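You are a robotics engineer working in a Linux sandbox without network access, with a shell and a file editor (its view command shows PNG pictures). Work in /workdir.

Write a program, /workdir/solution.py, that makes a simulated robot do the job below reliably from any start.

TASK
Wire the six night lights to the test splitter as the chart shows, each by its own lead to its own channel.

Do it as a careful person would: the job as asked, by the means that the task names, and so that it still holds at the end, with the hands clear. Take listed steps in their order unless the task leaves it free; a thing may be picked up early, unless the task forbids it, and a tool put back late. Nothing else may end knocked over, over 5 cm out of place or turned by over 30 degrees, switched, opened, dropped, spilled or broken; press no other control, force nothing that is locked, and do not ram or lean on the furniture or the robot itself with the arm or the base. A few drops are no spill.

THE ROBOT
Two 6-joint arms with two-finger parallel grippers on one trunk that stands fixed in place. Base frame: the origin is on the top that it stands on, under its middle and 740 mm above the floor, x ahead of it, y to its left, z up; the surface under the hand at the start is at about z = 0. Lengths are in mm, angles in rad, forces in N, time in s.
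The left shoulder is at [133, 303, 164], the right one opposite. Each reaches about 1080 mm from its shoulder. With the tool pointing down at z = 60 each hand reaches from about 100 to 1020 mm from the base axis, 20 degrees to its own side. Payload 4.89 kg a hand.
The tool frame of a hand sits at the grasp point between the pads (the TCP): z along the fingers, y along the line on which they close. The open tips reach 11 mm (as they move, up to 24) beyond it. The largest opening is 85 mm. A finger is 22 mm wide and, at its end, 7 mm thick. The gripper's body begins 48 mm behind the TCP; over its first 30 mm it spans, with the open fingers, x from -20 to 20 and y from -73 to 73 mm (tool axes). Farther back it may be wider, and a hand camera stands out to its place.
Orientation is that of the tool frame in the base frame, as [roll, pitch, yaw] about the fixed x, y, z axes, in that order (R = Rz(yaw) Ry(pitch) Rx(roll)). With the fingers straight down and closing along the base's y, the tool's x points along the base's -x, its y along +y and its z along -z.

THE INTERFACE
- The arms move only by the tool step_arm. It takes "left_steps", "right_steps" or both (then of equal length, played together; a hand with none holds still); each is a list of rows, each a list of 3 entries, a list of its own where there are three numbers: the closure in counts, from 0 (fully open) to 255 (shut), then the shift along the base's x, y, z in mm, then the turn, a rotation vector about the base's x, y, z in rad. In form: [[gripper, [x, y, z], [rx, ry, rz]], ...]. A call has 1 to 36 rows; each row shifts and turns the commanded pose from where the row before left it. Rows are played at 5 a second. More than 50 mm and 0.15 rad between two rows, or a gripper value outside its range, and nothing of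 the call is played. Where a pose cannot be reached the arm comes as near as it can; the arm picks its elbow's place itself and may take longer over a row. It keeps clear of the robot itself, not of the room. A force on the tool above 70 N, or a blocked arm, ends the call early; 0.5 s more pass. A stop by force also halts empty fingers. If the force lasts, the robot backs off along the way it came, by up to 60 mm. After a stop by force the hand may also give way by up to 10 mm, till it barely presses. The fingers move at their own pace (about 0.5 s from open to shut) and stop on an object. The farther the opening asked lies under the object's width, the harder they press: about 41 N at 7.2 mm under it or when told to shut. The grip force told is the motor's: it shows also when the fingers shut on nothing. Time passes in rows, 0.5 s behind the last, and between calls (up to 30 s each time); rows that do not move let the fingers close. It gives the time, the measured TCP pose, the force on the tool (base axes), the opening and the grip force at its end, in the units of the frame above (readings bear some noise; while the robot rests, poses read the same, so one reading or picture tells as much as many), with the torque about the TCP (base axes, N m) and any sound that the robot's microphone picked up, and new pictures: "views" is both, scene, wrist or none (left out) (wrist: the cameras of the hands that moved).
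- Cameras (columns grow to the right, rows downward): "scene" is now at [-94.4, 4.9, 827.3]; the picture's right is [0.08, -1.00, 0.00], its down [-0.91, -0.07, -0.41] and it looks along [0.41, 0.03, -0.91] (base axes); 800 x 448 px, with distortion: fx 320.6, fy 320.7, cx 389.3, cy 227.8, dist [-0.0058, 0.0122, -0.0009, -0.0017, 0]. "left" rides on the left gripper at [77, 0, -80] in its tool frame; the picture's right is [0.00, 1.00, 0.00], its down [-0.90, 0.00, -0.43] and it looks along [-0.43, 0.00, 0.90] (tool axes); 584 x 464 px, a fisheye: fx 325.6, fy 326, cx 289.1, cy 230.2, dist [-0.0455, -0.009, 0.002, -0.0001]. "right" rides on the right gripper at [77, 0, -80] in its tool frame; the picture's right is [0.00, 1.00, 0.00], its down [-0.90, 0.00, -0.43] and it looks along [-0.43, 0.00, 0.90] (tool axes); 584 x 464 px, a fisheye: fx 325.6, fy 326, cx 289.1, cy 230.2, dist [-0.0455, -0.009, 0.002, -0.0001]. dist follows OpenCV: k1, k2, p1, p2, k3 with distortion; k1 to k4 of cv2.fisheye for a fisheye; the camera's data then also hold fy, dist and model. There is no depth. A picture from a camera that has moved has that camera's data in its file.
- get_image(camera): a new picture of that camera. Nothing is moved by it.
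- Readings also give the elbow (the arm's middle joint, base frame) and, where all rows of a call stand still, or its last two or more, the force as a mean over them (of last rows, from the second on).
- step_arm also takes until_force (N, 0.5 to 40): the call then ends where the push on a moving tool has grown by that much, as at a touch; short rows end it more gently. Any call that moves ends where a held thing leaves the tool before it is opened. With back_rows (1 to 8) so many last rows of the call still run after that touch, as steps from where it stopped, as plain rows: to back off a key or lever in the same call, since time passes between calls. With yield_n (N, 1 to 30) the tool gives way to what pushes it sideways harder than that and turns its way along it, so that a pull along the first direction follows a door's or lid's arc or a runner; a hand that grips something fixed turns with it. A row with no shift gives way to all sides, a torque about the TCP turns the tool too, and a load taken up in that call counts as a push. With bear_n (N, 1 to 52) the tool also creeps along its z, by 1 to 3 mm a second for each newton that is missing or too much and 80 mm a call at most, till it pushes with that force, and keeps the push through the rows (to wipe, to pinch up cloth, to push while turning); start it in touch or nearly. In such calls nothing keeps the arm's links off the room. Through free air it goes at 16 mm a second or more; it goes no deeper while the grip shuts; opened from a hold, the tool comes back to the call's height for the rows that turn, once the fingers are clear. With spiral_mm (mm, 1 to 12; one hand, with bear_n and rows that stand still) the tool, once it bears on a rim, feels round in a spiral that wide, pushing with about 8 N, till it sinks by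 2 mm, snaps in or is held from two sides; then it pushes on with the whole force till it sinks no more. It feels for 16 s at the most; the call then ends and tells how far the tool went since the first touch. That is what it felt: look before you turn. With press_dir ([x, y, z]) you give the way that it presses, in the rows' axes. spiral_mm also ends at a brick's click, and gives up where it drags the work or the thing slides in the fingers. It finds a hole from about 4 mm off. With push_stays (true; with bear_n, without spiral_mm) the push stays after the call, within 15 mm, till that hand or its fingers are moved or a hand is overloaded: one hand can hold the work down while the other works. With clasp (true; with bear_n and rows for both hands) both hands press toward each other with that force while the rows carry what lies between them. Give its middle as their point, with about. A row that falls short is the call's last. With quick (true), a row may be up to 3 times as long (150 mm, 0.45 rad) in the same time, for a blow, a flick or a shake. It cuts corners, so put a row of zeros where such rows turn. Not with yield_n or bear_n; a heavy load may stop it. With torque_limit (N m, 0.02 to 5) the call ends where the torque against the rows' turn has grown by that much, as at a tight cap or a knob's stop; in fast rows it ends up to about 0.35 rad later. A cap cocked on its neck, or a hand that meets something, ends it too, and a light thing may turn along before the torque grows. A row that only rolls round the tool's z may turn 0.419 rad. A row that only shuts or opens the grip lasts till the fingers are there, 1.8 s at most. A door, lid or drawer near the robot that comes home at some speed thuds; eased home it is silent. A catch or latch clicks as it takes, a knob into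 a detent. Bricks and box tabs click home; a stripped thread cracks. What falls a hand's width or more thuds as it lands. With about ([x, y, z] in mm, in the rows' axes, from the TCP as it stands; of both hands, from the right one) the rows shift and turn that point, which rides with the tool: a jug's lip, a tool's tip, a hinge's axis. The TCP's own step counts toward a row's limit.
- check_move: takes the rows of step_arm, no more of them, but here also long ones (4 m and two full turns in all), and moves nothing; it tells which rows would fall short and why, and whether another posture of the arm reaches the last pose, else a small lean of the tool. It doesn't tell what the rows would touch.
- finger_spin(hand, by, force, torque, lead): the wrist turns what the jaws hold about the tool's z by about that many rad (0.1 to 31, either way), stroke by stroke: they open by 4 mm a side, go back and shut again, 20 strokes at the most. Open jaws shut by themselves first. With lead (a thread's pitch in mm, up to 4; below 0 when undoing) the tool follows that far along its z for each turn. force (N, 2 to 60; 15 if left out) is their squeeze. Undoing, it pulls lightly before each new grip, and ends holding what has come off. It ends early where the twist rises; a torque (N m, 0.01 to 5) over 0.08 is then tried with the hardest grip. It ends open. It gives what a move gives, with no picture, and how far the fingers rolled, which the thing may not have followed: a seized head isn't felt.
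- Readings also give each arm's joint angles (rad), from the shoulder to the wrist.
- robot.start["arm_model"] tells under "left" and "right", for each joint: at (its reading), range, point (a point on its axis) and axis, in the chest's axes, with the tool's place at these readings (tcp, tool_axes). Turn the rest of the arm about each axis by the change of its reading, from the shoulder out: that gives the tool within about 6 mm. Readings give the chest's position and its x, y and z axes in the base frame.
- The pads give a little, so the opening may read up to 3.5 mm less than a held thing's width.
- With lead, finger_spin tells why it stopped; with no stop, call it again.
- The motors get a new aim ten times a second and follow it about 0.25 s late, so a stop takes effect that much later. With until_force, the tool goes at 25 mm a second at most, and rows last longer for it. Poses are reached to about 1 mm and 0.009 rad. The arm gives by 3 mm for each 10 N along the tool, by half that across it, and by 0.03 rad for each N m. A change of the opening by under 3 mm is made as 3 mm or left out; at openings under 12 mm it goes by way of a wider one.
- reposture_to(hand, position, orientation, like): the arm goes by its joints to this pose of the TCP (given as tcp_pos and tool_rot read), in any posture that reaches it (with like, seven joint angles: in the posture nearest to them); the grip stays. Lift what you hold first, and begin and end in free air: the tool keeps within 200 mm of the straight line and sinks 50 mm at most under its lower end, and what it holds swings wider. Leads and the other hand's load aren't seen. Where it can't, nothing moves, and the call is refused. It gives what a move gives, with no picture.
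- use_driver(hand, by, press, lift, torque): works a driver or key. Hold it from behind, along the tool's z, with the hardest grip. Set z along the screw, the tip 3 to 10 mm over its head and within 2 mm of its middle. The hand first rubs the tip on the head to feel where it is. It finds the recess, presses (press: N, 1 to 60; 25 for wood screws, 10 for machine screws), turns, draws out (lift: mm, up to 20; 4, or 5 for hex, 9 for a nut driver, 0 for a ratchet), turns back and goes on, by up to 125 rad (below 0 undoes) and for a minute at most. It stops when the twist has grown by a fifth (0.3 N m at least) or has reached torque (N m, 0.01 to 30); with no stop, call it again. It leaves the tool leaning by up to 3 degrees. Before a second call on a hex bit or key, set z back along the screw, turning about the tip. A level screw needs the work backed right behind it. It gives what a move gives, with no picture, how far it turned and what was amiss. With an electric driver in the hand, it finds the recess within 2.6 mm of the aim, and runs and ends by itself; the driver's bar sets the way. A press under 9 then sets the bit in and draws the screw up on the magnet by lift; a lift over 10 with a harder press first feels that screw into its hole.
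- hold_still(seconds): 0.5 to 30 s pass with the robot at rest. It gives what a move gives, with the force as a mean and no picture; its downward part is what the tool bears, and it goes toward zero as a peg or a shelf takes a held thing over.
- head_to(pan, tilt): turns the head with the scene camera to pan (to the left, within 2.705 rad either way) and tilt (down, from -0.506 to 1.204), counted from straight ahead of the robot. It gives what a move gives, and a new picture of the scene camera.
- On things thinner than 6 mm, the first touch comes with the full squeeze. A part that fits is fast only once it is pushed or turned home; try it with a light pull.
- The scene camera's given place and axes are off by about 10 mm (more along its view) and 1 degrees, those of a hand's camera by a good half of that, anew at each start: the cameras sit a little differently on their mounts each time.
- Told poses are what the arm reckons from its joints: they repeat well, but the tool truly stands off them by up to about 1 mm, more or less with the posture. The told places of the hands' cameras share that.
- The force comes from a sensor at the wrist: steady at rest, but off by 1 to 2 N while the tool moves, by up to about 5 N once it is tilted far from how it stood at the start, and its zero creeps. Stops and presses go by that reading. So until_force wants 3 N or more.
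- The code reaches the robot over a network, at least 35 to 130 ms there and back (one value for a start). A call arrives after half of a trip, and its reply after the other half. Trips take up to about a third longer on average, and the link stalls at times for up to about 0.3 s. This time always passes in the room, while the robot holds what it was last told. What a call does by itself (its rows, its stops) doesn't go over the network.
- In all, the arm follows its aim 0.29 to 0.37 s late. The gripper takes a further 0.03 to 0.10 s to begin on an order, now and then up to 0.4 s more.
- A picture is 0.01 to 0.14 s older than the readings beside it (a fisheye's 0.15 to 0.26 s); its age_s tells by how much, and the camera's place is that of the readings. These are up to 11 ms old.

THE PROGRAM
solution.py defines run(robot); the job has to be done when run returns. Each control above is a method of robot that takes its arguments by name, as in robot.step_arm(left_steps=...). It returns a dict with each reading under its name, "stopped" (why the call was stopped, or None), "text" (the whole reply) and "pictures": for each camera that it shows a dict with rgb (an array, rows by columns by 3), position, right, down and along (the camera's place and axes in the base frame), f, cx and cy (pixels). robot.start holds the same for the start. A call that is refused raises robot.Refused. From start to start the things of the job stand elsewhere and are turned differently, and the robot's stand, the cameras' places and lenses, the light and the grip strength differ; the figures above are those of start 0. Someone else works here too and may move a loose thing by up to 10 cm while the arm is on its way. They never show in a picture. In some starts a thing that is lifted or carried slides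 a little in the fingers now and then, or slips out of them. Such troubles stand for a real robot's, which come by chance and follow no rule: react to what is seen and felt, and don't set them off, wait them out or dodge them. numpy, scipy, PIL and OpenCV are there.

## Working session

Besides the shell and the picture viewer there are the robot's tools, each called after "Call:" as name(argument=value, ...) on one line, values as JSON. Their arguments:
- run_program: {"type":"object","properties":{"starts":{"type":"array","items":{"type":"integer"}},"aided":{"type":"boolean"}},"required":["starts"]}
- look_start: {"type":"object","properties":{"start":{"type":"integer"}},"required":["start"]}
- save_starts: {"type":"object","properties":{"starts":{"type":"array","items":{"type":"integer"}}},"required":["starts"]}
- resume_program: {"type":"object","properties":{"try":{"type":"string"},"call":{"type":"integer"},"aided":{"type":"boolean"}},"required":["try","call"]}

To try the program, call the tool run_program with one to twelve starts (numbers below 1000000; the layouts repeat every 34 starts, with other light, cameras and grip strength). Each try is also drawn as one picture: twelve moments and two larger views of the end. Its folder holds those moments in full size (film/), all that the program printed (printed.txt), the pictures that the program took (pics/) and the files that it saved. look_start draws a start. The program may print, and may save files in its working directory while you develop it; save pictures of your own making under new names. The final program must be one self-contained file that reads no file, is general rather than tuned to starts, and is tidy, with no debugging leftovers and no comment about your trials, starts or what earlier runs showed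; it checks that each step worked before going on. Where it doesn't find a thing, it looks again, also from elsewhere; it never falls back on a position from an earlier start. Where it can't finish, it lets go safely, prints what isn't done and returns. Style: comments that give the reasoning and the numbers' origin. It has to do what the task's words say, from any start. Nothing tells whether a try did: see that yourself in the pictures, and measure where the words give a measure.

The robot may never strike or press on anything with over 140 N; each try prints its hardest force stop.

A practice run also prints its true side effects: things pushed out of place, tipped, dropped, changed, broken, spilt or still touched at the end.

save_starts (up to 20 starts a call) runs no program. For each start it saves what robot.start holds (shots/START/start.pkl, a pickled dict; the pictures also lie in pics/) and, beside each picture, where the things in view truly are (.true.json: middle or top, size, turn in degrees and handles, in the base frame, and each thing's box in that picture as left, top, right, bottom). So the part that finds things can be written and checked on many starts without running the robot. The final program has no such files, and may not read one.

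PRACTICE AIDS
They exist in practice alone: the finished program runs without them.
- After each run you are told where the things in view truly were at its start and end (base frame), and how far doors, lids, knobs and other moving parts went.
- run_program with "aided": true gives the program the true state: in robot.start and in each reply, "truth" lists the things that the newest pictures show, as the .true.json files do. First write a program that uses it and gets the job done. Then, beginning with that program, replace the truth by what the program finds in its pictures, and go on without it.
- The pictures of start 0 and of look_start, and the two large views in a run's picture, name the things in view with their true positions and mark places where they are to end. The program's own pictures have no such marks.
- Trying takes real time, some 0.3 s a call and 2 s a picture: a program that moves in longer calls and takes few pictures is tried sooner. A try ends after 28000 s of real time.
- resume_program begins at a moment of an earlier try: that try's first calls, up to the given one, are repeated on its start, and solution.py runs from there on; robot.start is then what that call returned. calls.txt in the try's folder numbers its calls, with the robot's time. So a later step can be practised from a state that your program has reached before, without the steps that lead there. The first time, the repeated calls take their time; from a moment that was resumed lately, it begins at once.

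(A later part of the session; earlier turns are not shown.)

View /workdir/v/a.png

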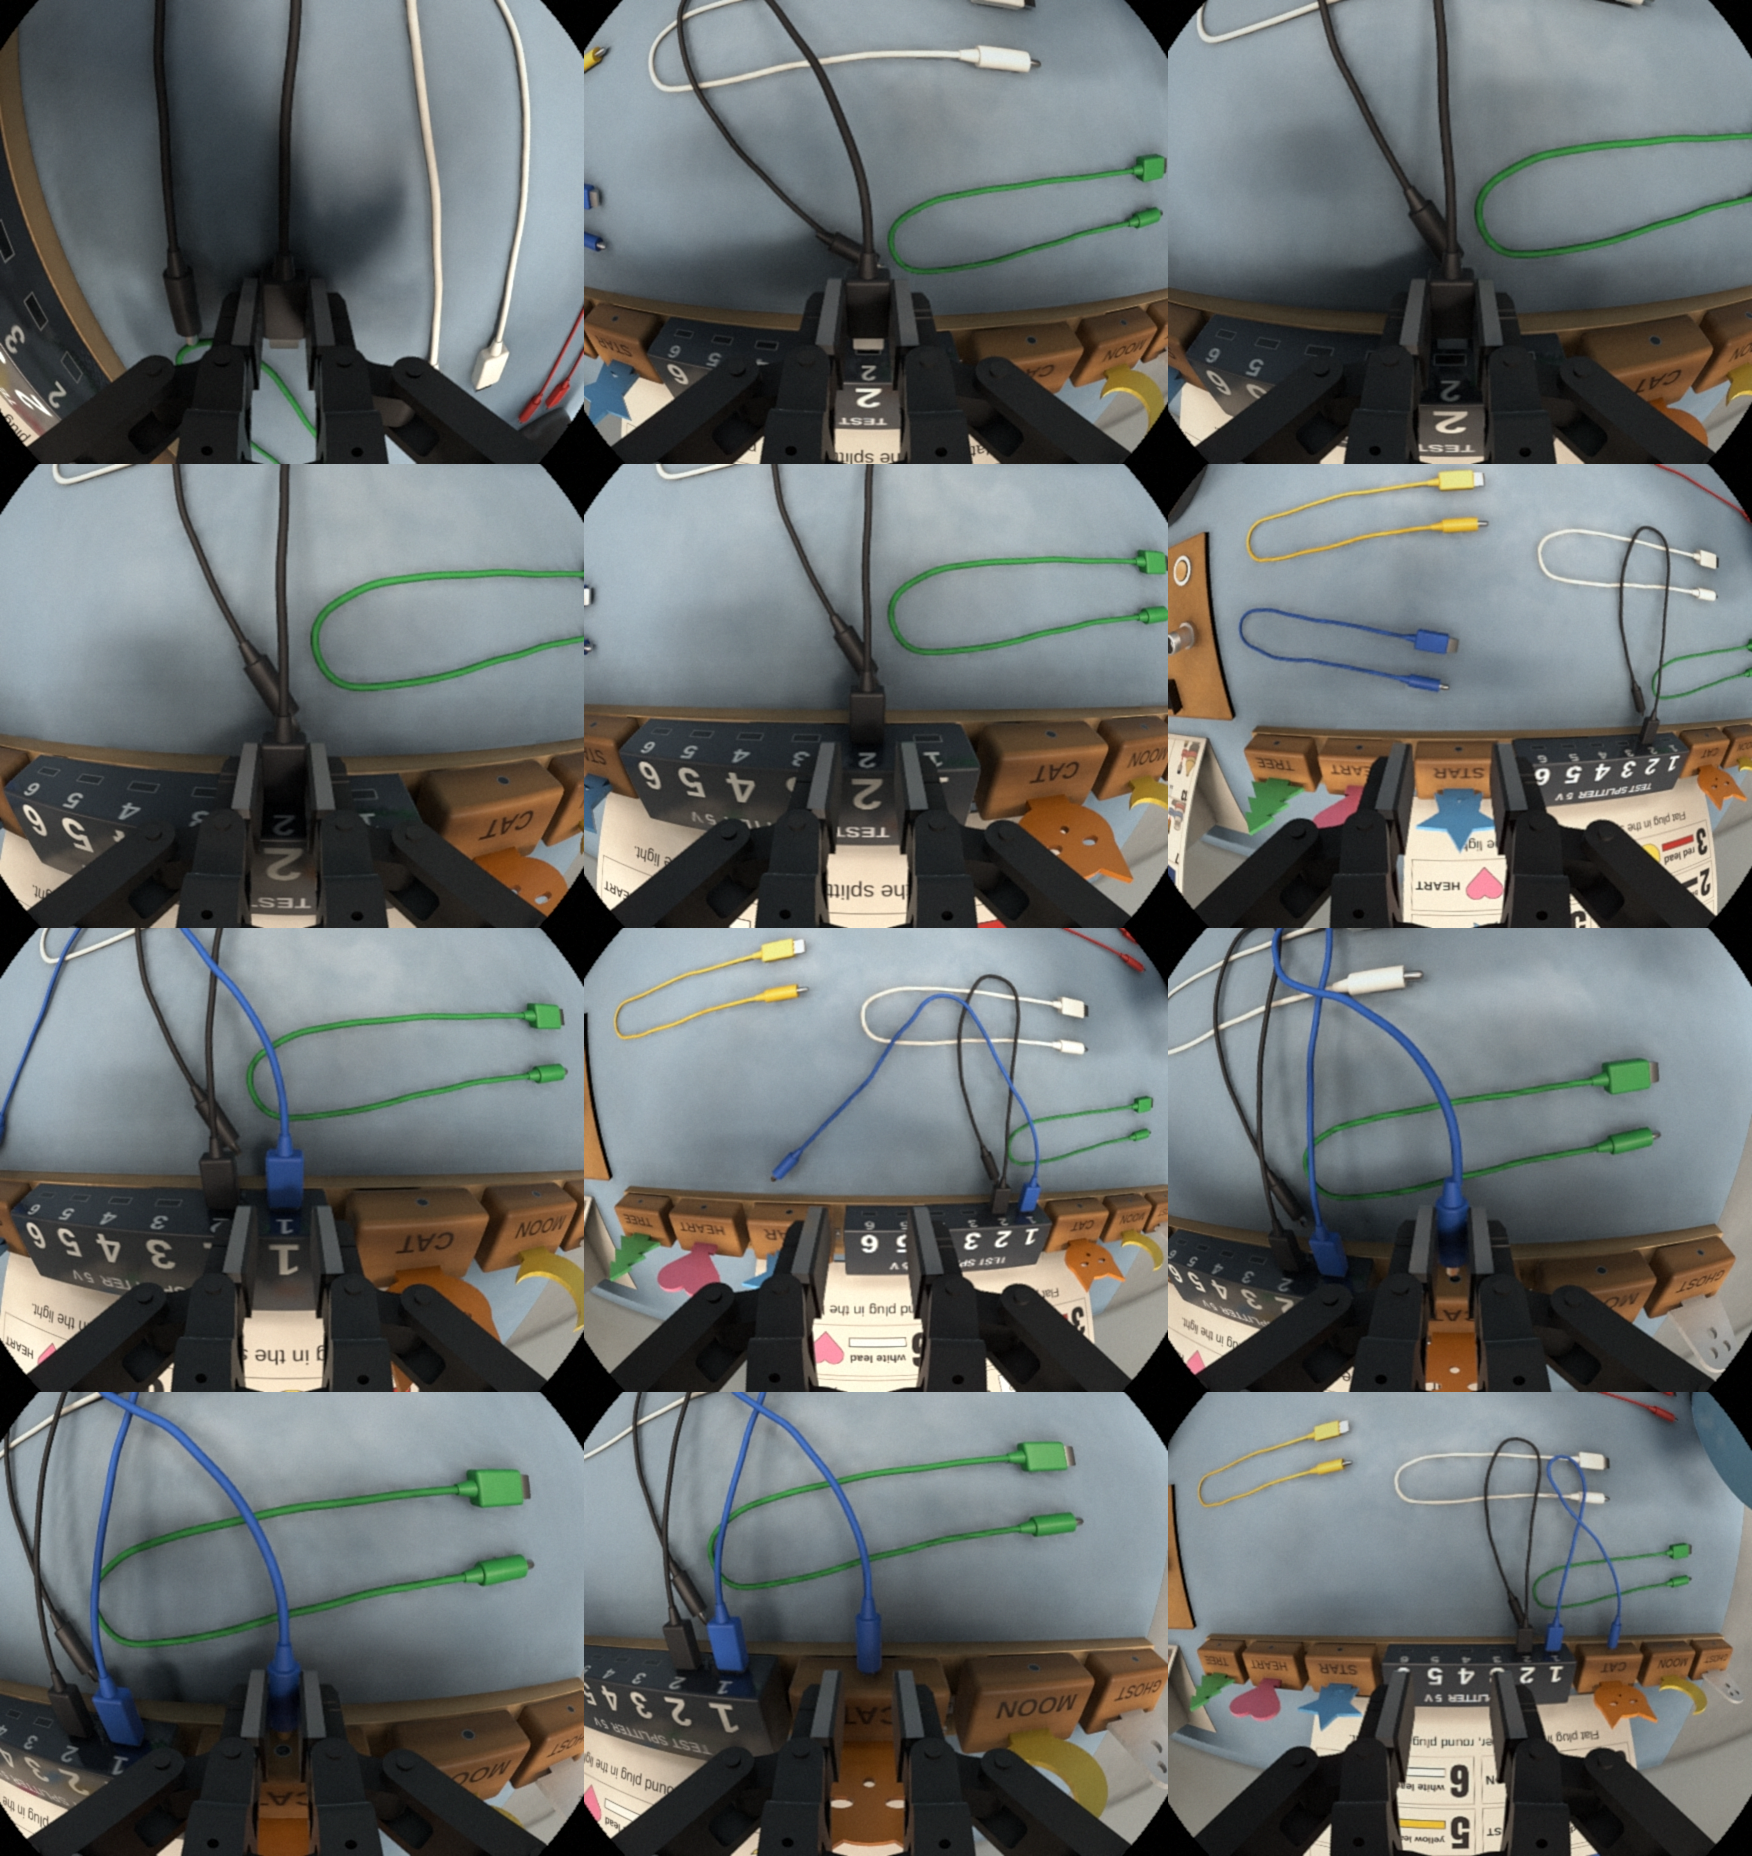

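```bash
cd /workdir; sed -n '7,12p;36,42p' runs/004_start0/calls.txt; cat > tools/head.py <<'E'
import numpy as np,re
from scipy.spatial.transform import Rotation as Rot
np.set_printoptions(precision=2,suppress=True)
def pose(r,h): return np.array(r[h+'_tcp_pos']),Rot.from_euler('xyz',r[h+'_tool_rot'])
def ori(yaw,tilt=0):
    return Rot.from_euler('z',np.radians(yaw))*Rot.from_euler('y',-np.radians(tilt))*Rot.from_matrix(np.diag([-1.,1,-1]))
def run(robot):
    last=[robot.start];T={}
    def note(r,tag,h='right'):
        last[0]=r
        for t in r.get('truth',[]) or []: T[t['name']]=t
        s=' ; '.join(l for l in r['text'].split('\n') if not l.startswith(('chest','head','left' if h=='right' else 'right')) and not any(w in l for w in ('elbow','allow','joint angles','grasp_force')))
        print('##',tag,'|',re.sub('the commanded pose[^;]*','',s.replace(h+'_','')))
    note(robot.start,'start','right')
    def go(h,p,R,g=0,views='none',step=40,tag='',**k):
        p0,R0=pose(last[0],h);d=np.array(p)-p0;w=(R*R0.inv()).as_rotvec()
        n=int(max(np.linalg.norm(d)/step,np.linalg.norm(w)/.12))+1
        rows=[[g,(d/n).tolist(),(w/n).tolist()]]*n
        r=robot.step_arm(**{h+'_steps':rows},views=views,**k);note(r,f'{tag} {np.array(p)}',h);return r
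    def tr(name): 
        t=T[name];print('   TRUE',name,t['centre'],t['yaw'],t['tilt'])
E
cp tools/head.py solution.py; cat >> solution.py <<'E'
    h='right';x,y,z=pose(last[0],h)[0]
    flat=y<200
    y0=127.2 if flat else 232.7
    name='black flat plug' if flat else 'blue round plug'
    for dy,dz in [(-2,0),(-1.2,0),(1.2,0),(2,0),(0,-1.6),(0,-.8),(0,.8),(0,1.6),(0,2.4)]:
        go(h,[369,y0+dy,53+dz],ori(0),255,tag='front')
        go(h,[378,y0+dy,53+dz],ori(0),255,step=1.5,until_force=6,tag=f'probe {dy} {dz}')
        p=pose(last[0],h)[0]
        if p[0]>373: go(h,[369,p[1],p[2]],ori(0),255,tag='out')
    go(h,[369,y0,53.3],ori(0),255,tag='front')
    for x in (375,377,379,381,383,385,387):
        r=go(h,[x,y0,53.3],ori(0),255,step=1.5,tag=f'push',views='wrist' if x>380 else 'none');tr(name)
        if 'snap' in r['text']: print({k:v for k,v in r.items() if k not in('pictures','truth','text')});break
    p=pose(last[0],h)[0]
    go(h,[380,y0,53.3],ori(0),255,tag='relax',views='wrist');tr(name)
    for x in (378,376,374,372,370):
        r=go(h,[x,y0,53.3],ori(0),255,step=1.5,tag=f'pull')
E
```

```text
7 11.7 s step_arm
8 14.9 s step_arm
9 16.5 s step_arm
10 18.9 s step_arm
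11 28.1 s step_arm
12 29.2 s hold_still
36 76.5 s step_arm
37 77.6 s step_arm
38 80.0 s step_arm
39 81.6 s step_arm
40 83.9 s step_arm
41 95.0 s step_arm
42 96.1 s hold_still
```

Call:
resume_program(try="runs/004_start0", call=9, aided=true)

```text
start 0: the program ran to its end; ended at 57 s after 31 calls; force stops 0; side effects: nl lead black a is still touched; picture: runs/005_start0/film.png
truly, at the start (base frame, mm): black lead middle [301.0, 2.0, 2.0]; black flat plug middle [300.0, 119.0, 6.0], turned 171.0 degrees; black round plug middle [339.0, 113.0, 6.0], turned 171.0 degrees; red lead middle [84.0, 177.0, 2.0]; red flat plug middle [71.0, 293.0, 6.0], turned 176.0 degrees; red round plug middle [111.0, 291.0, 6.0], turned 176.0 degrees; blue lead middle [298.0, -212.0, 2.0]; blue flat plug middle [302.0, -95.0, 6.0], turned 169.0 degrees; blue round plug middle [341.0, -103.0, 6.0], turned 168.0 degrees; yellow lead middle [191.0, -189.0, 2.0]; yellow flat plug middle [161.0, -76.0, 6.0], turned -175.0 degrees; yellow round plug middle [201.0, -72.0, 6.0], turned -175.0 degrees; white lead middle [219.0, 77.0, 2.0]; white flat plug middle [193.0, 191.0, 6.0], turned -177.0 degrees; white round plug middle [233.0, 193.0, 6.0], turned -177.0 degrees; green lead middle [324.0, 220.0, 2.0]
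truly, at the end (base frame, mm): black lead middle [254.0, 107.0, 10.0]; black flat plug middle [370.0, 127.0, 33.0], turned 90.0 degrees; black round plug middle [358.0, 121.0, 6.0], turned 119.0 degrees; red lead middle [84.0, 177.0, 2.0]; red flat plug middle [71.0, 293.0, 6.0], turned 176.0 degrees; red round plug middle [111.0, 291.0, 6.0], turned 176.0 degrees; blue lead middle [298.0, -212.0, 2.0]; blue flat plug middle [302.0, -95.0, 6.0], turned 169.0 degrees; blue round plug middle [341.0, -103.0, 6.0], turned 168.0 degrees; yellow lead middle [191.0, -189.0, 2.0]; yellow flat plug middle [161.0, -76.0, 6.0], turned -175.0 degrees; yellow round plug middle [201.0, -72.0, 6.0], turned -175.0 degrees; white lead middle [219.0, 77.0, 2.0]; white flat plug middle [193.0, 191.0, 6.0], turned -177.0 degrees; white round plug middle [233.0, 193.0, 6.0], turned -177.0 degrees; green lead middle [324.0, 220.0, 2.0]
138, 0.004, -3.138] ; ft_force: [-11.1, -1.0, -3.3] ; wrist_torque: [-0.03, 0.21, -0.01] ; width: 16.8
   TRUE black flat plug [379.0, 127.0, 32.0] 90.0 92
## push [381.  127.2  53.3] | clock: 48.9 ; tcp_pos: [380.3, 126.9, 53.0] ; tool_rot: [-3.142, -0.005, 3.141] ; ft_force: [-13.2, -1.1, -2.5] ; wrist_torque: [-0.08, 0.24, -0.03] ; width: 16.8 ; heard: snap
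   TRUE black flat plug [381.0, 127.0, 32.0] 90.0 92
{'stopped': None, 'clock': 48.9, 'left_tcp_pos': [375.8, 460.2, 268.0], 'left_tool_rot': [3.141, 0.0, -3.141], 'left_ft_force': [-0.2, -0.2, 0.2], 'left_wrist_torque': [0.03, -0.03, 0.0], 'left_width': 85.3, 'left_grasp_force': 0.0, 'left_joint angles': [-0.562, -0.496, 0.0, 2.138, 1.642, 1.571, -0.56], 'left_elbow': [-106.9, 306.9, 538.0], 'right_tcp_pos': [380.3, 126.9, 53.0], 'right_tool_rot': [-3.142, -0.005, 3.141], 'right_ft_force': [-13.2, -1.1, -2.5], 'right_wrist_torque': [-0.08, 0.24, -0.03], 'right_width': 16.8, 'right_grasp_force': 40.6, 'right_joint angles': [0.826, 0.515, 0.0, 1.712, 2.222, 1.567, 0.826], 'right_elbow': [196.0, -262.1, 534.0], "right joints allow a turn about the tool's z of": [2.094, -3.84], 'chest position': [-0.1, 0.1, 164.0], 'chest axes': [[1.0, 0.0, 0.0], [0.0, 1.0, 0.0], [0.0, 0.0, 1.0]], 'head pan, tilt': [0.075, 1.15], 'heard': 'snap'}
## relax [380.  127.2  53.3] | clock: 49.9 ; tcp_pos: [380.4, 127.0, 53.1] ; tool_rot: [-3.14, -0.007, -3.142] ; ft_force: [-13.2, -5.0, -2.2] ; wrist_torque: [-0.09, 0.34, -0.03] ; width: 16.8
   TRUE black flat plug [381.0, 127.0, 32.0] 90.0 92
## pull [378.  127.2  53.3] | clock: 51.0 ; tcp_pos: [380.1, 126.8, 52.9] ; tool_rot: [3.138, 0.003, 3.142] ; ft_force: [-6.9, -2.5, -5.2] ; wrist_torque: [-0.07, 0.29, 0.01] ; width: 16.8
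## pull [376.  127.2  53.3] | clock: 52.4 ; tcp_pos: [379.8, 126.9, 52.7] ; tool_rot: [3.14, 0.018, 3.142] ; ft_force: [2.6, -1.7, -8.6] ; wrist_torque: [-0.07, 0.09, 0.0] ; width: 16.8
## pull [374.  127.2  53.3] | clock: 54.0 ; tcp_pos: [374.8, 127.1, 52.8] ; tool_rot: [-3.14, 0.0, 3.133] ; ft_force: [6.3, -3.3, -9.6] ; wrist_torque: [-0.01, 0.18, -0.08] ; width: 16.8
## pull [372.  127.2  53.3] | clock: 55.2 ; tcp_pos: [370.2, 129.1, 56.5] ; tool_rot: [3.142, 0.005, -3.135] ; ft_force: [0.1, -0.1, -0.1] ; wrist_torque: [0.01, 0.02, 0.0] ; width: 16.8 ; heard: pop
## pull [370.  127.2  53.3] | clock: 56.5 ; tcp_pos: [369.5, 127.4, 53.5] ; tool_rot: [3.136, -0.002, -3.142] ; ft_force: [0.1, -0.1, -0.2] ; wrist_torque: [0.0, 0.01, 0.0] ; width: 16.8
```

```bash
cd /workdir; grep -v "^{" runs/005_start0/printed.txt | sed 's/the force on the tool changed by as much as was asked//; s/ (right hand)//; s/wrist_torque/tq/; s/; width: [0-9.]*//' | cut -c1-260 | grep -v -e "## front" -e "## out" | head -22
```

```text
## start | clock: 16.5 ; tcp_pos: [362.3, 127.6, 53.4] ; tool_rot: [3.14, 0.002, 3.138] ; ft_force: [-0.1, -0.3, 0.4] ; tq: [0.04, -0.01, 0.01] 
## probe -2 0 [378.  125.2  53. ] | clock: 19.0 ; tcp_pos: [371.3, 124.9, 53.2] ; tool_rot: [-3.136, -0.006, -3.138] ; ft_force: [-1.2, -0.2, 0.2] ; tq: [0.0, 0.0, -0.01]  ; stopped in row 5: ; 
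## probe -1.2 0 [378. 126.  53.] | clock: 22.0 ; tcp_pos: [374.0, 126.2, 52.5] ; tool_rot: [-3.14, -0.002, 3.14] ; ft_force: [0.6, 0.1, -0.6] ; tq: [0.1, -0.02, 0.01]  ; stopped in row 6: ; 
## probe 1.2 0 [378.  128.4  53. ] | clock: 25.7 ; tcp_pos: [371.5, 128.2, 53.4] ; tool_rot: [3.138, 0.0, 3.14] ; ft_force: [-0.9, 0.1, -0.1] ; tq: [0.0, -0.02, 0.01]  ; stopped in row 6: ; 
## probe 2 0 [378.  129.2  53. ] | clock: 28.3 ; tcp_pos: [371.4, 129.4, 52.2] ; tool_rot: [3.14, -0.002, -3.142] ; ft_force: [-0.8, -0.3, 0.2] ; tq: [0.05, 0.02, 0.0]  ; stopped in row 5: ; 
## probe 0 -1.6 [378.  127.2  51.4] | clock: 30.7 ; tcp_pos: [371.3, 127.6, 52.5] ; tool_rot: [3.14, -0.002, -3.142] ; ft_force: [-0.1, -0.2, 0.5] ; tq: [0.01, -0.04, 0.0]  ; stopped in row 4: ; 
## probe 0 -0.8 [378.  127.2  52.2] | clock: 33.0 ; tcp_pos: [371.4, 126.8, 52.5] ; tool_rot: [-3.134, 0.002, 3.141] ; ft_force: [-0.3, -0.3, 2.1] ; tq: [0.07, -0.12, 0.0]  ; stopped in row 4: ; 
## probe 0 0.8 [378.  127.2  53.8] | clock: 36.0 ; tcp_pos: [373.9, 126.9, 52.5] ; tool_rot: [3.138, -0.002, -3.14] ; ft_force: [-0.6, -0.3, -2.5] ; tq: [0.04, 0.03, 0.0]  ; stopped in row 6: ; 
## probe 0 1.6 [378.  127.2  54.6] | clock: 39.4 ; tcp_pos: [371.4, 126.7, 53.0] ; tool_rot: [3.138, -0.005, -3.14] ; ft_force: [0.1, -0.1, -2.7] ; tq: [0.03, 0.04, 0.0]  ; stopped in row 4: ; 
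## probe 0 2.4 [378.  127.2  55.4] | clock: 42.2 ; tcp_pos: [371.4, 126.6, 55.7] ; tool_rot: [3.14, -0.003, -3.14] ; ft_force: [-0.8, -0.2, -0.2] ; tq: [0.04, -0.01, -0.01]  ; stopped in row 6: ; 
## push [375.  127.2  53.3] | clock: 44.7 ; tcp_pos: [372.3, 127.4, 52.6] ; tool_rot: [3.142, -0.005, -3.14] ; ft_force: [-6.7, -1.8, -0.3] ; tq: [0.01, 0.13, 0.0] 
   TRUE black flat plug [373.0, 127.0, 32.0] 90.0 92
## push [377.  127.2  53.3] | clock: 46.3 ; tcp_pos: [375.6, 127.2, 52.9] ; tool_rot: [-3.14, -0.012, 3.134] ; ft_force: [-12.4, -1.6, -0.2] ; tq: [-0.05, 0.16, -0.03] 
   TRUE black flat plug [376.0, 127.0, 32.0] 90.0 91
## push [379.  127.2  53.3] | clock: 47.7 ; tcp_pos: [378.4, 126.8, 52.7] ; tool_rot: [-3.138, 0.004, -3.138] ; ft_force: [-11.1, -1.0, -3.3] ; tq: [-0.03, 0.21, -0.01] 
   TRUE black flat plug [379.0, 127.0, 32.0] 90.0 92
## push [381.  127.2  53.3] | clock: 48.9 ; tcp_pos: [380.3, 126.9, 53.0] ; tool_rot: [-3.142, -0.005, 3.141] ; ft_force: [-13.2, -1.1, -2.5] ; tq: [-0.08, 0.24, -0.03]  ; heard: snap
   TRUE black flat plug [381.0, 127.0, 32.0] 90.0 92
## relax [380.  127.2  53.3] | clock: 49.9 ; tcp_pos: [380.4, 127.0, 53.1] ; tool_rot: [-3.14, -0.007, -3.142] ; ft_force: [-13.2, -5.0, -2.2] ; tq: [-0.09, 0.34, -0.03] 
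   TRUE black flat plug [381.0, 127.0, 32.0] 90.0 92
## pull [378.  127.2  53.3] | clock: 51.0 ; tcp_pos: [380.1, 126.8, 52.9] ; tool_rot: [3.138, 0.003, 3.142] ; ft_force: [-6.9, -2.5, -5.2] ; tq: [-0.07, 0.29, 0.01] 
## pull [376.  127.2  53.3] | clock: 52.4 ; tcp_pos: [379.8, 126.9, 52.7] ; tool_rot: [3.14, 0.018, 3.142] ; ft_force: [2.6, -1.7, -8.6] ; tq: [-0.07, 0.09, 0.0] 
```

Call:
resume_program(try="runs/004_start0", call=39, aided=true)

```text
start 0: the program ran to its end; ended at 135 s after 40 calls; force stops 0; side effects: nl lead blue b is still touched; picture: runs/006_start0/film.png
truly, at the start (base frame, mm): black lead middle [301.0, 2.0, 2.0]; black flat plug middle [300.0, 119.0, 6.0], turned 171.0 degrees; black round plug middle [339.0, 113.0, 6.0], turned 171.0 degrees; red lead middle [84.0, 177.0, 2.0]; red flat plug middle [71.0, 293.0, 6.0], turned 176.0 degrees; red round plug middle [111.0, 291.0, 6.0], turned 176.0 degrees; blue lead middle [298.0, -212.0, 2.0]; blue flat plug middle [302.0, -95.0, 6.0], turned 169.0 degrees; blue round plug middle [341.0, -103.0, 6.0], turned 168.0 degrees; yellow lead middle [191.0, -189.0, 2.0]; yellow flat plug middle [161.0, -76.0, 6.0], turned -175.0 degrees; yellow round plug middle [201.0, -72.0, 6.0], turned -175.0 degrees; white lead middle [219.0, 77.0, 2.0]; white flat plug middle [193.0, 191.0, 6.0], turned -177.0 degrees; white round plug middle [233.0, 193.0, 6.0], turned -177.0 degrees; green lead middle [324.0, 220.0, 2.0]
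truly, at the end (base frame, mm): black lead middle [259.0, 113.0, 11.0]; black flat plug middle [381.0, 126.0, 33.0], turned 92.0 degrees; black round plug middle [360.0, 121.0, 6.0], turned 114.0 degrees; red lead middle [84.0, 177.0, 2.0]; red flat plug middle [71.0, 293.0, 6.0], turned 176.0 degrees; red round plug middle [111.0, 291.0, 6.0], turned 176.0 degrees; blue lead middle [266.0, 178.0, 19.0]; blue flat plug middle [381.0, 158.0, 33.0], turned 89.0 degrees; blue round plug middle [363.0, 232.0, 33.0], turned 90.0 degrees; yellow lead middle [191.0, -189.0, 2.0]; yellow flat plug middle [161.0, -76.0, 6.0], turned -175.0 degrees; yellow round plug middle [201.0, -72.0, 6.0], turned -175.0 degrees; white lead middle [220.0, 78.0, 2.0]; white flat plug middle [193.0, 191.0, 6.0], turned -177.0 degrees; white round plug middle [233.0, 193.0, 6.0], turned -177.0 degrees; green lead middle [324.0, 220.0, 2.0]
, 0.05, -0.1] ; width: 12.0
   TRUE blue round plug [374.0, 232.0, 32.0] 90.0 93
## push [379.  232.7  53.3] | clock: 119.1 ; tcp_pos: [377.1, 232.1, 53.7] ; tool_rot: [3.142, -0.004, 3.141] ; ft_force: [-14.8, -7.3, 4.6] ; wrist_torque: [-0.14, 0.15, -0.15] ; width: 12.0
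   TRUE blue round plug [376.0, 232.0, 32.0] 91.0 93
## push [381.  232.7  53.3] | clock: 120.4 ; tcp_pos: [378.1, 232.0, 53.6] ; tool_rot: [-3.142, -0.007, -3.136] ; ft_force: [-21.4, -9.0, 5.9] ; wrist_torque: [-0.21, 0.35, -0.17] ; width: 12.0
   TRUE blue round plug [377.0, 232.0, 32.0] 91.0 93
## push [383.  232.7  53.3] | clock: 122.0 ; tcp_pos: [380.1, 232.5, 52.6] ; tool_rot: [-3.129, -0.009, -3.138] ; ft_force: [-28.5, -12.7, 7.1] ; wrist_torque: [-0.29, 0.61, -0.2] ; width: 11.5
   TRUE blue round plug [377.0, 232.0, 31.0] 91.0 95
## push [385.  232.7  53.3] | clock: 123.6 ; tcp_pos: [384.1, 232.4, 51.4] ; tool_rot: [3.14, -0.001, 3.138] ; ft_force: [-31.0, -13.5, 3.2] ; wrist_torque: [-0.31, 0.54, -0.04] ; width: 12.0
   TRUE blue round plug [377.0, 232.0, 31.0] 90.0 96
## push [387.  232.7  53.3] | clock: 125.0 ; tcp_pos: [384.1, 232.4, 51.4] ; tool_rot: [-3.142, -0.003, 3.138] ; ft_force: [-37.0, -14.6, 0.7] ; wrist_torque: [-0.09, 0.66, -0.16] ; width: 12.0
   TRUE blue round plug [377.0, 232.0, 31.0] 90.0 96
## relax [380.  232.7  53.3] | clock: 126.0 ; tcp_pos: [384.1, 232.4, 51.3] ; tool_rot: [-3.142, -0.002, -3.141] ; ft_force: [-28.8, -11.2, -4.7] ; wrist_torque: [-0.12, 0.55, -0.27] ; width: 12.0
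   TRUE blue round plug [377.0, 232.0, 31.0] 91.0 96
## pull [378.  232.7  53.3] | clock: 127.8 ; tcp_pos: [383.9, 232.3, 51.3] ; tool_rot: [3.14, 0.009, 3.142] ; ft_force: [-11.3, -8.0, -11.1] ; wrist_torque: [-0.22, 0.53, -0.09] ; width: 12.0
## pull [376.  232.7  53.3] | clock: 129.7 ; tcp_pos: [382.7, 232.2, 53.6] ; tool_rot: [3.14, 0.024, 3.135] ; ft_force: [8.3, -6.5, -13.5] ; wrist_torque: [-0.12, 0.02, -0.11] ; width: 12.0
## pull [374.  232.7  53.3] | clock: 131.7 ; tcp_pos: [372.3, 236.9, 59.3] ; tool_rot: [3.129, 0.005, -3.133] ; ft_force: [0.2, -0.5, -0.3] ; wrist_torque: [0.06, 0.03, 0.0] ; width: 12.0
## pull [372.  232.7  53.3] | clock: 133.5 ; tcp_pos: [371.1, 233.0, 53.3] ; tool_rot: [3.138, 0.0, 3.141] ; ft_force: [0.0, 0.3, 0.5] ; wrist_torque: [-0.05, 0.01, 0.0] ; width: 12.0
## pull [370.  232.7  53.3] | clock: 134.5 ; tcp_pos: [369.9, 232.7, 53.2] ; tool_rot: [-3.136, 0.0, 3.142] ; ft_force: [0.1, -0.1, 0.2] ; wrist_torque: [0.0, 0.02, 0.0] ; width: 12.0
```

```bash
cd /workdir; grep -v "^{" runs/006_start0/printed.txt | sed 's/the force on the tool changed by as much as was asked//; s/ (right hand)//; s/wrist_torque/tq/; s/; width: [0-9.]*//' | cut -c1-260 | grep -v -e "## front" -e "## out"
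```

```text
## start | clock: 79.3 ; tcp_pos: [363.7, 231.8, 52.5] ; tool_rot: [3.127, 0.014, 3.138] ; ft_force: [-0.1, 0.0, 0.1] ; tq: [-0.02, -0.01, 0.01] 
## probe -2 0 [378.  230.7  53. ] | clock: 82.2 ; tcp_pos: [374.1, 232.2, 54.6] ; tool_rot: [-3.141, 0.0, 3.14] ; ft_force: [1.3, 3.0, 0.8] ; tq: [0.09, -0.06, 0.07]  ; stopped in row 6: ; 
## probe -1.2 0 [378.  231.5  53. ] | clock: 85.7 ; tcp_pos: [372.8, 232.1, 54.1] ; tool_rot: [-3.142, 0.004, 3.14] ; ft_force: [0.4, -0.3, 2.2] ; tq: [0.03, -0.08, 0.0]  ; stopped in row 5: ; 
## probe 1.2 0 [378.  233.9  53. ] | clock: 88.6 ; tcp_pos: [374.5, 232.3, 53.5] ; tool_rot: [-3.135, -0.005, 3.136] ; ft_force: [0.9, -3.2, 1.9] ; tq: [-0.09, -0.11, -0.07]  ; stopped in row 7: ; 
## probe 2 0 [378.  234.7  53. ] | clock: 92.5 ; tcp_pos: [374.0, 232.5, 53.4] ; tool_rot: [-3.135, 0.0, 3.136] ; ft_force: [0.4, -4.0, 0.8] ; tq: [-0.13, -0.02, -0.1]  ; stopped in row 7: ; 
## probe 0 -1.6 [378.  232.7  51.4] | clock: 96.4 ; tcp_pos: [374.4, 232.2, 52.3] ; tool_rot: [3.138, 0.002, 3.138] ; ft_force: [1.0, -1.3, 0.7] ; tq: [-0.02, -0.07, -0.02]  ; stopped in row 7: ; 
## probe 0 -0.8 [378.  232.7  52.2] | clock: 100.6 ; tcp_pos: [374.4, 232.3, 52.2] ; tool_rot: [-3.136, 0.002, 3.138] ; ft_force: [0.4, -1.1, -0.3] ; tq: [0.05, -0.04, -0.01]  ; stopped in row 7: ; 
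## probe 0 0.8 [378.  232.7  53.8] | clock: 104.7 ; tcp_pos: [374.8, 232.2, 52.6] ; tool_rot: [-3.14, -0.002, 3.14] ; ft_force: [0.4, 0.3, -3.4] ; tq: [0.03, 0.07, 0.02]  ; stopped in row 6: ; 
## probe 0 1.6 [378.  232.7  54.6] | clock: 108.9 ; tcp_pos: [375.0, 232.2, 53.5] ; tool_rot: [-3.137, -0.004, 3.14] ; ft_force: [0.3, -0.4, -0.6] ; tq: [0.05, -0.01, 0.0]  ; stopped in row 7: ; 
## probe 0 2.4 [378.  232.7  55.4] | clock: 112.8 ; tcp_pos: [374.2, 232.3, 54.9] ; tool_rot: [-3.14, -0.003, 3.14] ; ft_force: [-0.9, -0.7, 0.5] ; tq: [0.03, -0.04, 0.0]  ; stopped in row 7: ; 
## push [375.  232.7  53.3] | clock: 116.5 ; tcp_pos: [374.3, 232.1, 53.5] ; tool_rot: [-3.14, -0.005, 3.14] ; ft_force: [-4.4, -1.2, 2.0] ; tq: [-0.04, 0.04, -0.02] 
   TRUE blue round plug [373.0, 232.0, 32.0] 91.0 93
## push [377.  232.7  53.3] | clock: 117.7 ; tcp_pos: [375.7, 232.5, 53.7] ; tool_rot: [-3.135, -0.009, 3.138] ; ft_force: [-8.3, -5.1, 3.3] ; tq: [-0.08, 0.05, -0.1] 
   TRUE blue round plug [374.0, 232.0, 32.0] 90.0 93
## push [379.  232.7  53.3] | clock: 119.1 ; tcp_pos: [377.1, 232.1, 53.7] ; tool_rot: [3.142, -0.004, 3.141] ; ft_force: [-14.8, -7.3, 4.6] ; tq: [-0.14, 0.15, -0.15] 
   TRUE blue round plug [376.0, 232.0, 32.0] 91.0 93
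## push [381.  232.7  53.3] | clock: 120.4 ; tcp_pos: [378.1, 232.0, 53.6] ; tool_rot: [-3.142, -0.007, -3.136] ; ft_force: [-21.4, -9.0, 5.9] ; tq: [-0.21, 0.35, -0.17] 
   TRUE blue round plug [377.0, 232.0, 32.0] 91.0 93
## push [383.  232.7  53.3] | clock: 122.0 ; tcp_pos: [380.1, 232.5, 52.6] ; tool_rot: [-3.129, -0.009, -3.138] ; ft_force: [-28.5, -12.7, 7.1] ; tq: [-0.29, 0.61, -0.2] 
   TRUE blue round plug [377.0, 232.0, 31.0] 91.0 95
## push [385.  232.7  53.3] | clock: 123.6 ; tcp_pos: [384.1, 232.4, 51.4] ; tool_rot: [3.14, -0.001, 3.138] ; ft_force: [-31.0, -13.5, 3.2] ; tq: [-0.31, 0.54, -0.04] 
   TRUE blue round plug [377.0, 232.0, 31.0] 90.0 96
## push [387.  232.7  53.3] | clock: 125.0 ; tcp_pos: [384.1, 232.4, 51.4] ; tool_rot: [-3.142, -0.003, 3.138] ; ft_force: [-37.0, -14.6, 0.7] ; tq: [-0.09, 0.66, -0.16] 
   TRUE blue round plug [377.0, 232.0, 31.0] 90.0 96
## relax [380.  232.7  53.3] | clock: 126.0 ; tcp_pos: [384.1, 232.4, 51.3] ; tool_rot: [-3.142, -0.002, -3.141] ; ft_force: [-28.8, -11.2, -4.7] ; tq: [-0.12, 0.55, -0.27] 
   TRUE blue round plug [377.0, 232.0, 31.0] 91.0 96
## pull [378.  232.7  53.3] | clock: 127.8 ; tcp_pos: [383.9, 232.3, 51.3] ; tool_rot: [3.14, 0.009, 3.142] ; ft_force: [-11.3, -8.0, -11.1] ; tq: [-0.22, 0.53, -0.09] 
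## pull [376.  232.7  53.3] | clock: 129.7 ; tcp_pos: [382.7, 232.2, 53.6] ; tool_rot: [3.14, 0.024, 3.135] ; ft_force: [8.3, -6.5, -13.5] ; tq: [-0.12, 0.02, -0.11] 
## pull [374.  232.7  53.3] | clock: 131.7 ; tcp_pos: [372.3, 236.9, 59.3] ; tool_rot: [3.129, 0.005, -3.133] ; ft_force: [0.2, -0.5, -0.3] ; tq: [0.06, 0.03, 0.0] 
## pull [372.  232.7  53.3] | clock: 133.5 ; tcp_pos: [371.1, 233.0, 53.3] ; tool_rot: [3.138, 0.0, 3.141] ; ft_force: [0.0, 0.3, 0.5] ; tq: [-0.05, 0.01, 0.0] 
## pull [370.  232.7  53.3] | clock: 134.5 ; tcp_pos: [369.9, 232.7, 53.2] ; tool_rot: [-3.136, 0.0, 3.142] ; ft_force: [0.1, -0.1, 0.2] ; tq: [0.0, 0.02, 0.0] 
```

```bash
cd /workdir; grep -A22 "## above \[360" runs/004_start0/printed.txt | sed 's/right_//g; s/joint angles: [^;]*;*//; s/grasp_force/gf/; s/the commanded pose.*//' | grep -e TRUE -e grip -e carry -e front| cut -c1-200; python3 - <<'E'
s=open('tools/head.py').read()
s=s.replace("last=[robot.start];T={}","last=[robot.start];T={};C={h:pose(robot.start,h) for h in ('left','right')}")
s=s.replace("p0,R0=pose(last[0],h);d=","p0,R0=C[h];d=")
s=s.replace("note(r,f'{tag} {np.array(p)}',h);return r","""note(r,f'{tag} {np.array(p)}',h)
        C[h]=(np.array(p,float),R)
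        if 'is now the measured' in r['text']: C[h]=pose(r,h)
        elif 'lies on the row' in r['text']:
            f=(pose(r,h)[0]-p0)@d/(d@d);C[h]=(p0+f*d,Rot.from_rotvec(w*f)*R0)
        return r
    def still(h,g,tag,n=3,views='none',**k):
        r=robot.step_arm(**{h+'_steps':[[g,[0,0,0],[0,0,0]]]*n},views=views,**k);note(r,tag,h)
        if 'is now the measured' in r['text']: C[h]=pose(r,h)
        return r""")
s=s.replace("re.sub('the commanded pose[^;]*','',s.replace(h+'_',''))","s.replace(h+'_','').replace('the commanded pose','cmd').replace('the force on the tool changed by as much as was asked','force').replace('wrist_torque','tq').replace(' ('+h+' hand)','')")
open('tools/head.py','w').write(s)
E
cp tools/head.py solution.py; cat >> solution.py <<'E'
    h='right';y0=232.3;z0=53.5;name='blue round plug'
    go(h,[368,y0,z0],ori(0),255,tag='front',views='wrist');tr(name)
    go(h,[378,y0,z0],ori(0),255,step=1.5,until_force=5,tag='touch',views='wrist');tr(name)
    r=still(h,255,'bear about',n=5,views='wrist',bear_n=25,press_dir=[1,0,0],about=[22,0,-20]);tr(name)
    go(h,[366,y0,z0],ori(0),255,step=3,tag='out',views='wrist');tr(name)
    go(h,[390,y0,z0],ori(0),255,step=1.5,until_force=28,tag='push',views='wrist');tr(name)
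    go(h,[366,y0,z0],ori(0),255,step=3,tag='out',views='wrist');tr(name)
    go(h,[388,y0,z0],ori(0),255,step=1.5,until_force=28,yield_n=2,tag='yield',views='wrist');tr(name)
    still(h,200,'open')
    p=C[h][0]
    go(h,p+[0,0,40],ori(0),200,tag='up',views='wrist');tr(name)
    go(h,[360,y0-70,75],ori(70,15),0,tag='side',views='wrist');tr(name)
E
```

```text
   TRUE blue round plug [360.0, -77.0, 6.0] 46.0 90
## grip | clock: 76.5 ; tcp_pos: [359.4, -75.9, 27.8] ; tool_rot: [3.138, 0.006, 2.379] ; ft_force: [1.2, -0.3, 6.6] ; mean force: [0.88, 0.1, 6.02] ; wrist_torque: [0.11, 0.03, 0.0] ; width: 11.5 ; g
   TRUE blue round plug [361.0, -77.0, 6.0] 46.0 90
## carry [330.  232.7  90. ] | clock: 80.0 ; tcp_pos: [329.8, 233.1, 90.0] ; tool_rot: [-3.138, -0.003, -3.14] ; ft_force: [0.5, -0.2, -0.2] ; wrist_torque: [0.02, 0.07, -0.01] ; width: 11.5 ; gf: 41.
   TRUE blue round plug [331.0, 233.0, 68.0] 90.0 90
## front [362.5 232.7  53. ] | clock: 81.6 ; tcp_pos: [363.0, 232.6, 52.9] ; tool_rot: [3.133, 0.005, -3.14] ; ft_force: [-0.1, 0.1, 0.2] ; wrist_torque: [-0.02, -0.01, 0.01] ; width: 11.5 ; gf: 41.3 
   TRUE blue round plug [364.0, 233.0, 31.0] 90.0 90
   TRUE blue round plug [374.0, 232.0, 32.0] 91.0 93
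   TRUE blue round plug [377.0, 232.0, 35.0] 91.0 85
   TRUE blue round plug [377.0, 232.0, 33.0] 91.0 89
```

Call:
resume_program(try="runs/004_start0", call=39, aided=true)

```text
start 0: the program ran to its end; ended at 101 s after 10 calls; force stops 0; side effects: none; picture: runs/007_start0/film.png
truly, at the start (base frame, mm): black lead middle [301.0, 2.0, 2.0]; black flat plug middle [300.0, 119.0, 6.0], turned 171.0 degrees; black round plug middle [339.0, 113.0, 6.0], turned 171.0 degrees; red lead middle [84.0, 177.0, 2.0]; red flat plug middle [71.0, 293.0, 6.0], turned 176.0 degrees; red round plug middle [111.0, 291.0, 6.0], turned 176.0 degrees; blue lead middle [298.0, -212.0, 2.0]; blue flat plug middle [302.0, -95.0, 6.0], turned 169.0 degrees; blue round plug middle [341.0, -103.0, 6.0], turned 168.0 degrees; yellow lead middle [191.0, -189.0, 2.0]; yellow flat plug middle [161.0, -76.0, 6.0], turned -175.0 degrees; yellow round plug middle [201.0, -72.0, 6.0], turned -175.0 degrees; white lead middle [219.0, 77.0, 2.0]; white flat plug middle [193.0, 191.0, 6.0], turned -177.0 degrees; white round plug middle [233.0, 193.0, 6.0], turned -177.0 degrees; green lead middle [324.0, 220.0, 2.0]
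truly, at the end (base frame, mm): black lead middle [259.0, 114.0, 11.0]; black flat plug middle [381.0, 126.0, 33.0], turned 92.0 degrees; black round plug middle [361.0, 121.0, 6.0], turned 114.0 degrees; red lead middle [84.0, 177.0, 2.0]; red flat plug middle [71.0, 293.0, 6.0], turned 176.0 degrees; red round plug middle [111.0, 291.0, 6.0], turned 176.0 degrees; blue lead middle [274.0, 179.0, 20.0]; blue flat plug middle [381.0, 158.0, 33.0], turned 89.0 degrees; blue round plug middle [381.0, 232.0, 33.0], turned 90.0 degrees; yellow lead middle [191.0, -189.0, 2.0]; yellow flat plug middle [161.0, -76.0, 6.0], turned -175.0 degrees; yellow round plug middle [201.0, -72.0, 6.0], turned -175.0 degrees; white lead middle [220.0, 78.0, 2.0]; white flat plug middle [193.0, 191.0, 6.0], turned -177.0 degrees; white round plug middle [233.0, 194.0, 6.0], turned -177.0 degrees; green lead middle [324.0, 220.0, 2.0]
0.3 ; tcp_pos: [368.4, 232.3, 53.7] ; tool_rot: [-3.136, -0.002, -3.137] ; ft_force: [0.1, -0.1, -0.2] ; tq: [-0.01, 0.01, 0.0] ; width: 12.0
   TRUE blue round plug [368.0, 232.0, 32.0] 90.0 89
## touch [378.  232.3  53.5] | clock: 82.0 ; tcp_pos: [373.2, 232.1, 54.6] ; tool_rot: [-3.137, 0.002, -3.138] ; ft_force: [0.4, -1.2, 2.2] ; tq: [0.01, -0.12, -0.01] ; width: 12.0 ; stopped in row 5: force; cmd now lies on the row's line, as far along as the tool got
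   TRUE blue round plug [373.0, 232.0, 33.0] 90.0 91
## bear about | clock: 83.8 ; tcp_pos: [380.0, 232.1, 55.1] ; tool_rot: [-3.133, -0.016, -3.138] ; ft_force: [-16.7, -5.0, 5.0] ; mean force: [-14.67, -4.44, 4.95] ; tq: [-0.12, 0.18, -0.09] ; width: 12.0
   TRUE blue round plug [380.0, 232.0, 33.0] 90.0 90
## out [366.  232.3  53.5] | clock: 85.2 ; tcp_pos: [380.0, 231.9, 54.9] ; tool_rot: [-3.142, -0.004, -3.138] ; ft_force: [2.3, -0.6, 2.1] ; tq: [-0.03, -0.13, -0.01] ; width: 12.0 ; heard: snap
   TRUE blue round plug [380.0, 232.0, 33.0] 90.0 90
## push [390.  232.3  53.5] | clock: 88.2 ; tcp_pos: [382.3, 232.1, 54.8] ; tool_rot: [-3.136, -0.016, -3.14] ; ft_force: [-0.5, -0.8, 2.7] ; tq: [0.02, 0.12, -0.04] ; width: 12.0 ; stopped in row 12: force; cmd now lies on the row's line, as far along as the tool got
   TRUE blue round plug [381.0, 232.0, 33.0] 90.0 91
## out [366.  232.3  53.5] | clock: 90.1 ; tcp_pos: [366.2, 232.2, 53.9] ; tool_rot: [-3.136, -0.007, -3.14] ; ft_force: [-0.1, 0.2, -0.1] ; tq: [-0.02, -0.01, 0.01] ; width: 12.0 ; heard: pop
   TRUE blue round plug [365.0, 232.0, 32.0] 90.0 91
## yield [388.  232.3  53.5] | clock: 93.9 ; tcp_pos: [382.2, 232.2, 54.8] ; tool_rot: [-3.133, -0.026, -3.14] ; ft_force: [-16.4, -0.7, 2.4] ; tq: [-0.01, 0.37, -0.01] ; width: 12.0 ; heard: snap
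   TRUE blue round plug [381.0, 232.0, 33.0] 90.0 90
## open | clock: 96.3 ; tcp_pos: [382.2, 232.2, 54.8] ; tool_rot: [-3.133, -0.026, -3.14] ; ft_force: [-0.1, -0.1, 0.2] ; mean force: [-0.05, -0.04, 0.16] ; tq: [-0.01, -0.01, 0.0] ; width: 18.9
## up [388.  232.3  93.5] | clock: 97.5 ; tcp_pos: [388.3, 231.9, 95.3] ; tool_rot: [-3.135, -0.011, -3.14] ; ft_force: [0.1, -0.2, -0.2] ; tq: [0.01, 0.02, -0.02] ; width: 18.9
   TRUE blue round plug [381.0, 232.0, 33.0] 90.0 90
## side [360.  162.3  75. ] | clock: 100.5 ; tcp_pos: [361.3, 161.4, 77.1] ; tool_rot: [-3.134, 0.253, -1.922] ; ft_force: [0.8, -0.2, -0.3] ; tq: [0.04, 0.14, 0.01] ; width: 85.3
   TRUE blue round plug [381.0, 232.0, 33.0] 90.0 90
```

```bash
cd /workdir; cat runs/007_start0/printed.txt | cut -c1-400; ls runs/007_start0/pics/*.png | xargs -n1 basename | tr '\n' ' '
```

```text
## start | clock: 79.3 ; tcp_pos: [363.7, 231.8, 52.5] ; tool_rot: [3.127, 0.014, 3.138] ; ft_force: [-0.1, 0.0, 0.1] ; tq: [-0.02, -0.01, 0.01] ; width: 12.0
## front [368.  232.3  53.5] | clock: 80.3 ; tcp_pos: [368.4, 232.3, 53.7] ; tool_rot: [-3.136, -0.002, -3.137] ; ft_force: [0.1, -0.1, -0.2] ; tq: [-0.01, 0.01, 0.0] ; width: 12.0
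   TRUE blue round plug [368.0, 232.0, 32.0] 90.0 89
## touch [378.  232.3  53.5] | clock: 82.0 ; tcp_pos: [373.2, 232.1, 54.6] ; tool_rot: [-3.137, 0.002, -3.138] ; ft_force: [0.4, -1.2, 2.2] ; tq: [0.01, -0.12, -0.01] ; width: 12.0 ; stopped in row 5: force; cmd now lies on the row's line, as far along as the tool got
   TRUE blue round plug [373.0, 232.0, 33.0] 90.0 91
## bear about | clock: 83.8 ; tcp_pos: [380.0, 232.1, 55.1] ; tool_rot: [-3.133, -0.016, -3.138] ; ft_force: [-16.7, -5.0, 5.0] ; mean force: [-14.67, -4.44, 4.95] ; tq: [-0.12, 0.18, -0.09] ; width: 12.0
   TRUE blue round plug [380.0, 232.0, 33.0] 90.0 90
## out [366.  232.3  53.5] | clock: 85.2 ; tcp_pos: [380.0, 231.9, 54.9] ; tool_rot: [-3.142, -0.004, -3.138] ; ft_force: [2.3, -0.6, 2.1] ; tq: [-0.03, -0.13, -0.01] ; width: 12.0 ; heard: snap
   TRUE blue round plug [380.0, 232.0, 33.0] 90.0 90
## push [390.  232.3  53.5] | clock: 88.2 ; tcp_pos: [382.3, 232.1, 54.8] ; tool_rot: [-3.136, -0.016, -3.14] ; ft_force: [-0.5, -0.8, 2.7] ; tq: [0.02, 0.12, -0.04] ; width: 12.0 ; stopped in row 12: force; cmd now lies on the row's line, as far along as the tool got
   TRUE blue round plug [381.0, 232.0, 33.0] 90.0 91
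## out [366.  232.3  53.5] | clock: 90.1 ; tcp_pos: [366.2, 232.2, 53.9] ; tool_rot: [-3.136, -0.007, -3.14] ; ft_force: [-0.1, 0.2, -0.1] ; tq: [-0.02, -0.01, 0.01] ; width: 12.0 ; heard: pop
   TRUE blue round plug [365.0, 232.0, 32.0] 90.0 91
## yield [388.  232.3  53.5] | clock: 93.9 ; tcp_pos: [382.2, 232.2, 54.8] ; tool_rot: [-3.133, -0.026, -3.14] ; ft_force: [-16.4, -0.7, 2.4] ; tq: [-0.01, 0.37, -0.01] ; width: 12.0 ; heard: snap
   TRUE blue round plug [381.0, 232.0, 33.0] 90.0 90
## open | clock: 96.3 ; tcp_pos: [382.2, 232.2, 54.8] ; tool_rot: [-3.133, -0.026, -3.14] ; ft_force: [-0.1, -0.1, 0.2] ; mean force: [-0.05, -0.04, 0.16] ; tq: [-0.01, -0.01, 0.0] ; width: 18.9
## up [388.  232.3  93.5] | clock: 97.5 ; tcp_pos: [388.3, 231.9, 95.3] ; tool_rot: [-3.135, -0.011, -3.14] ; ft_force: [0.1, -0.2, -0.2] ; tq: [0.01, 0.02, -0.02] ; width: 18.9
   TRUE blue round plug [381.0, 232.0, 33.0] 90.0 90
## side [360.  162.3  75. ] | clock: 100.5 ; tcp_pos: [361.3, 161.4, 77.1] ; tool_rot: [-3.134, 0.253, -1.922] ; ft_force: [0.8, -0.2, -0.3] ; tq: [0.04, 0.14, 0.01] ; width: 85.3
   TRUE blue round plug [381.0, 232.0, 33.0] 90.0 90
054_right.png 055_right.png 056_right.png 057_right.png 059_right.png 060_right.png 061_right.png 063_right.png 066_right.png 067_right.png 
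```

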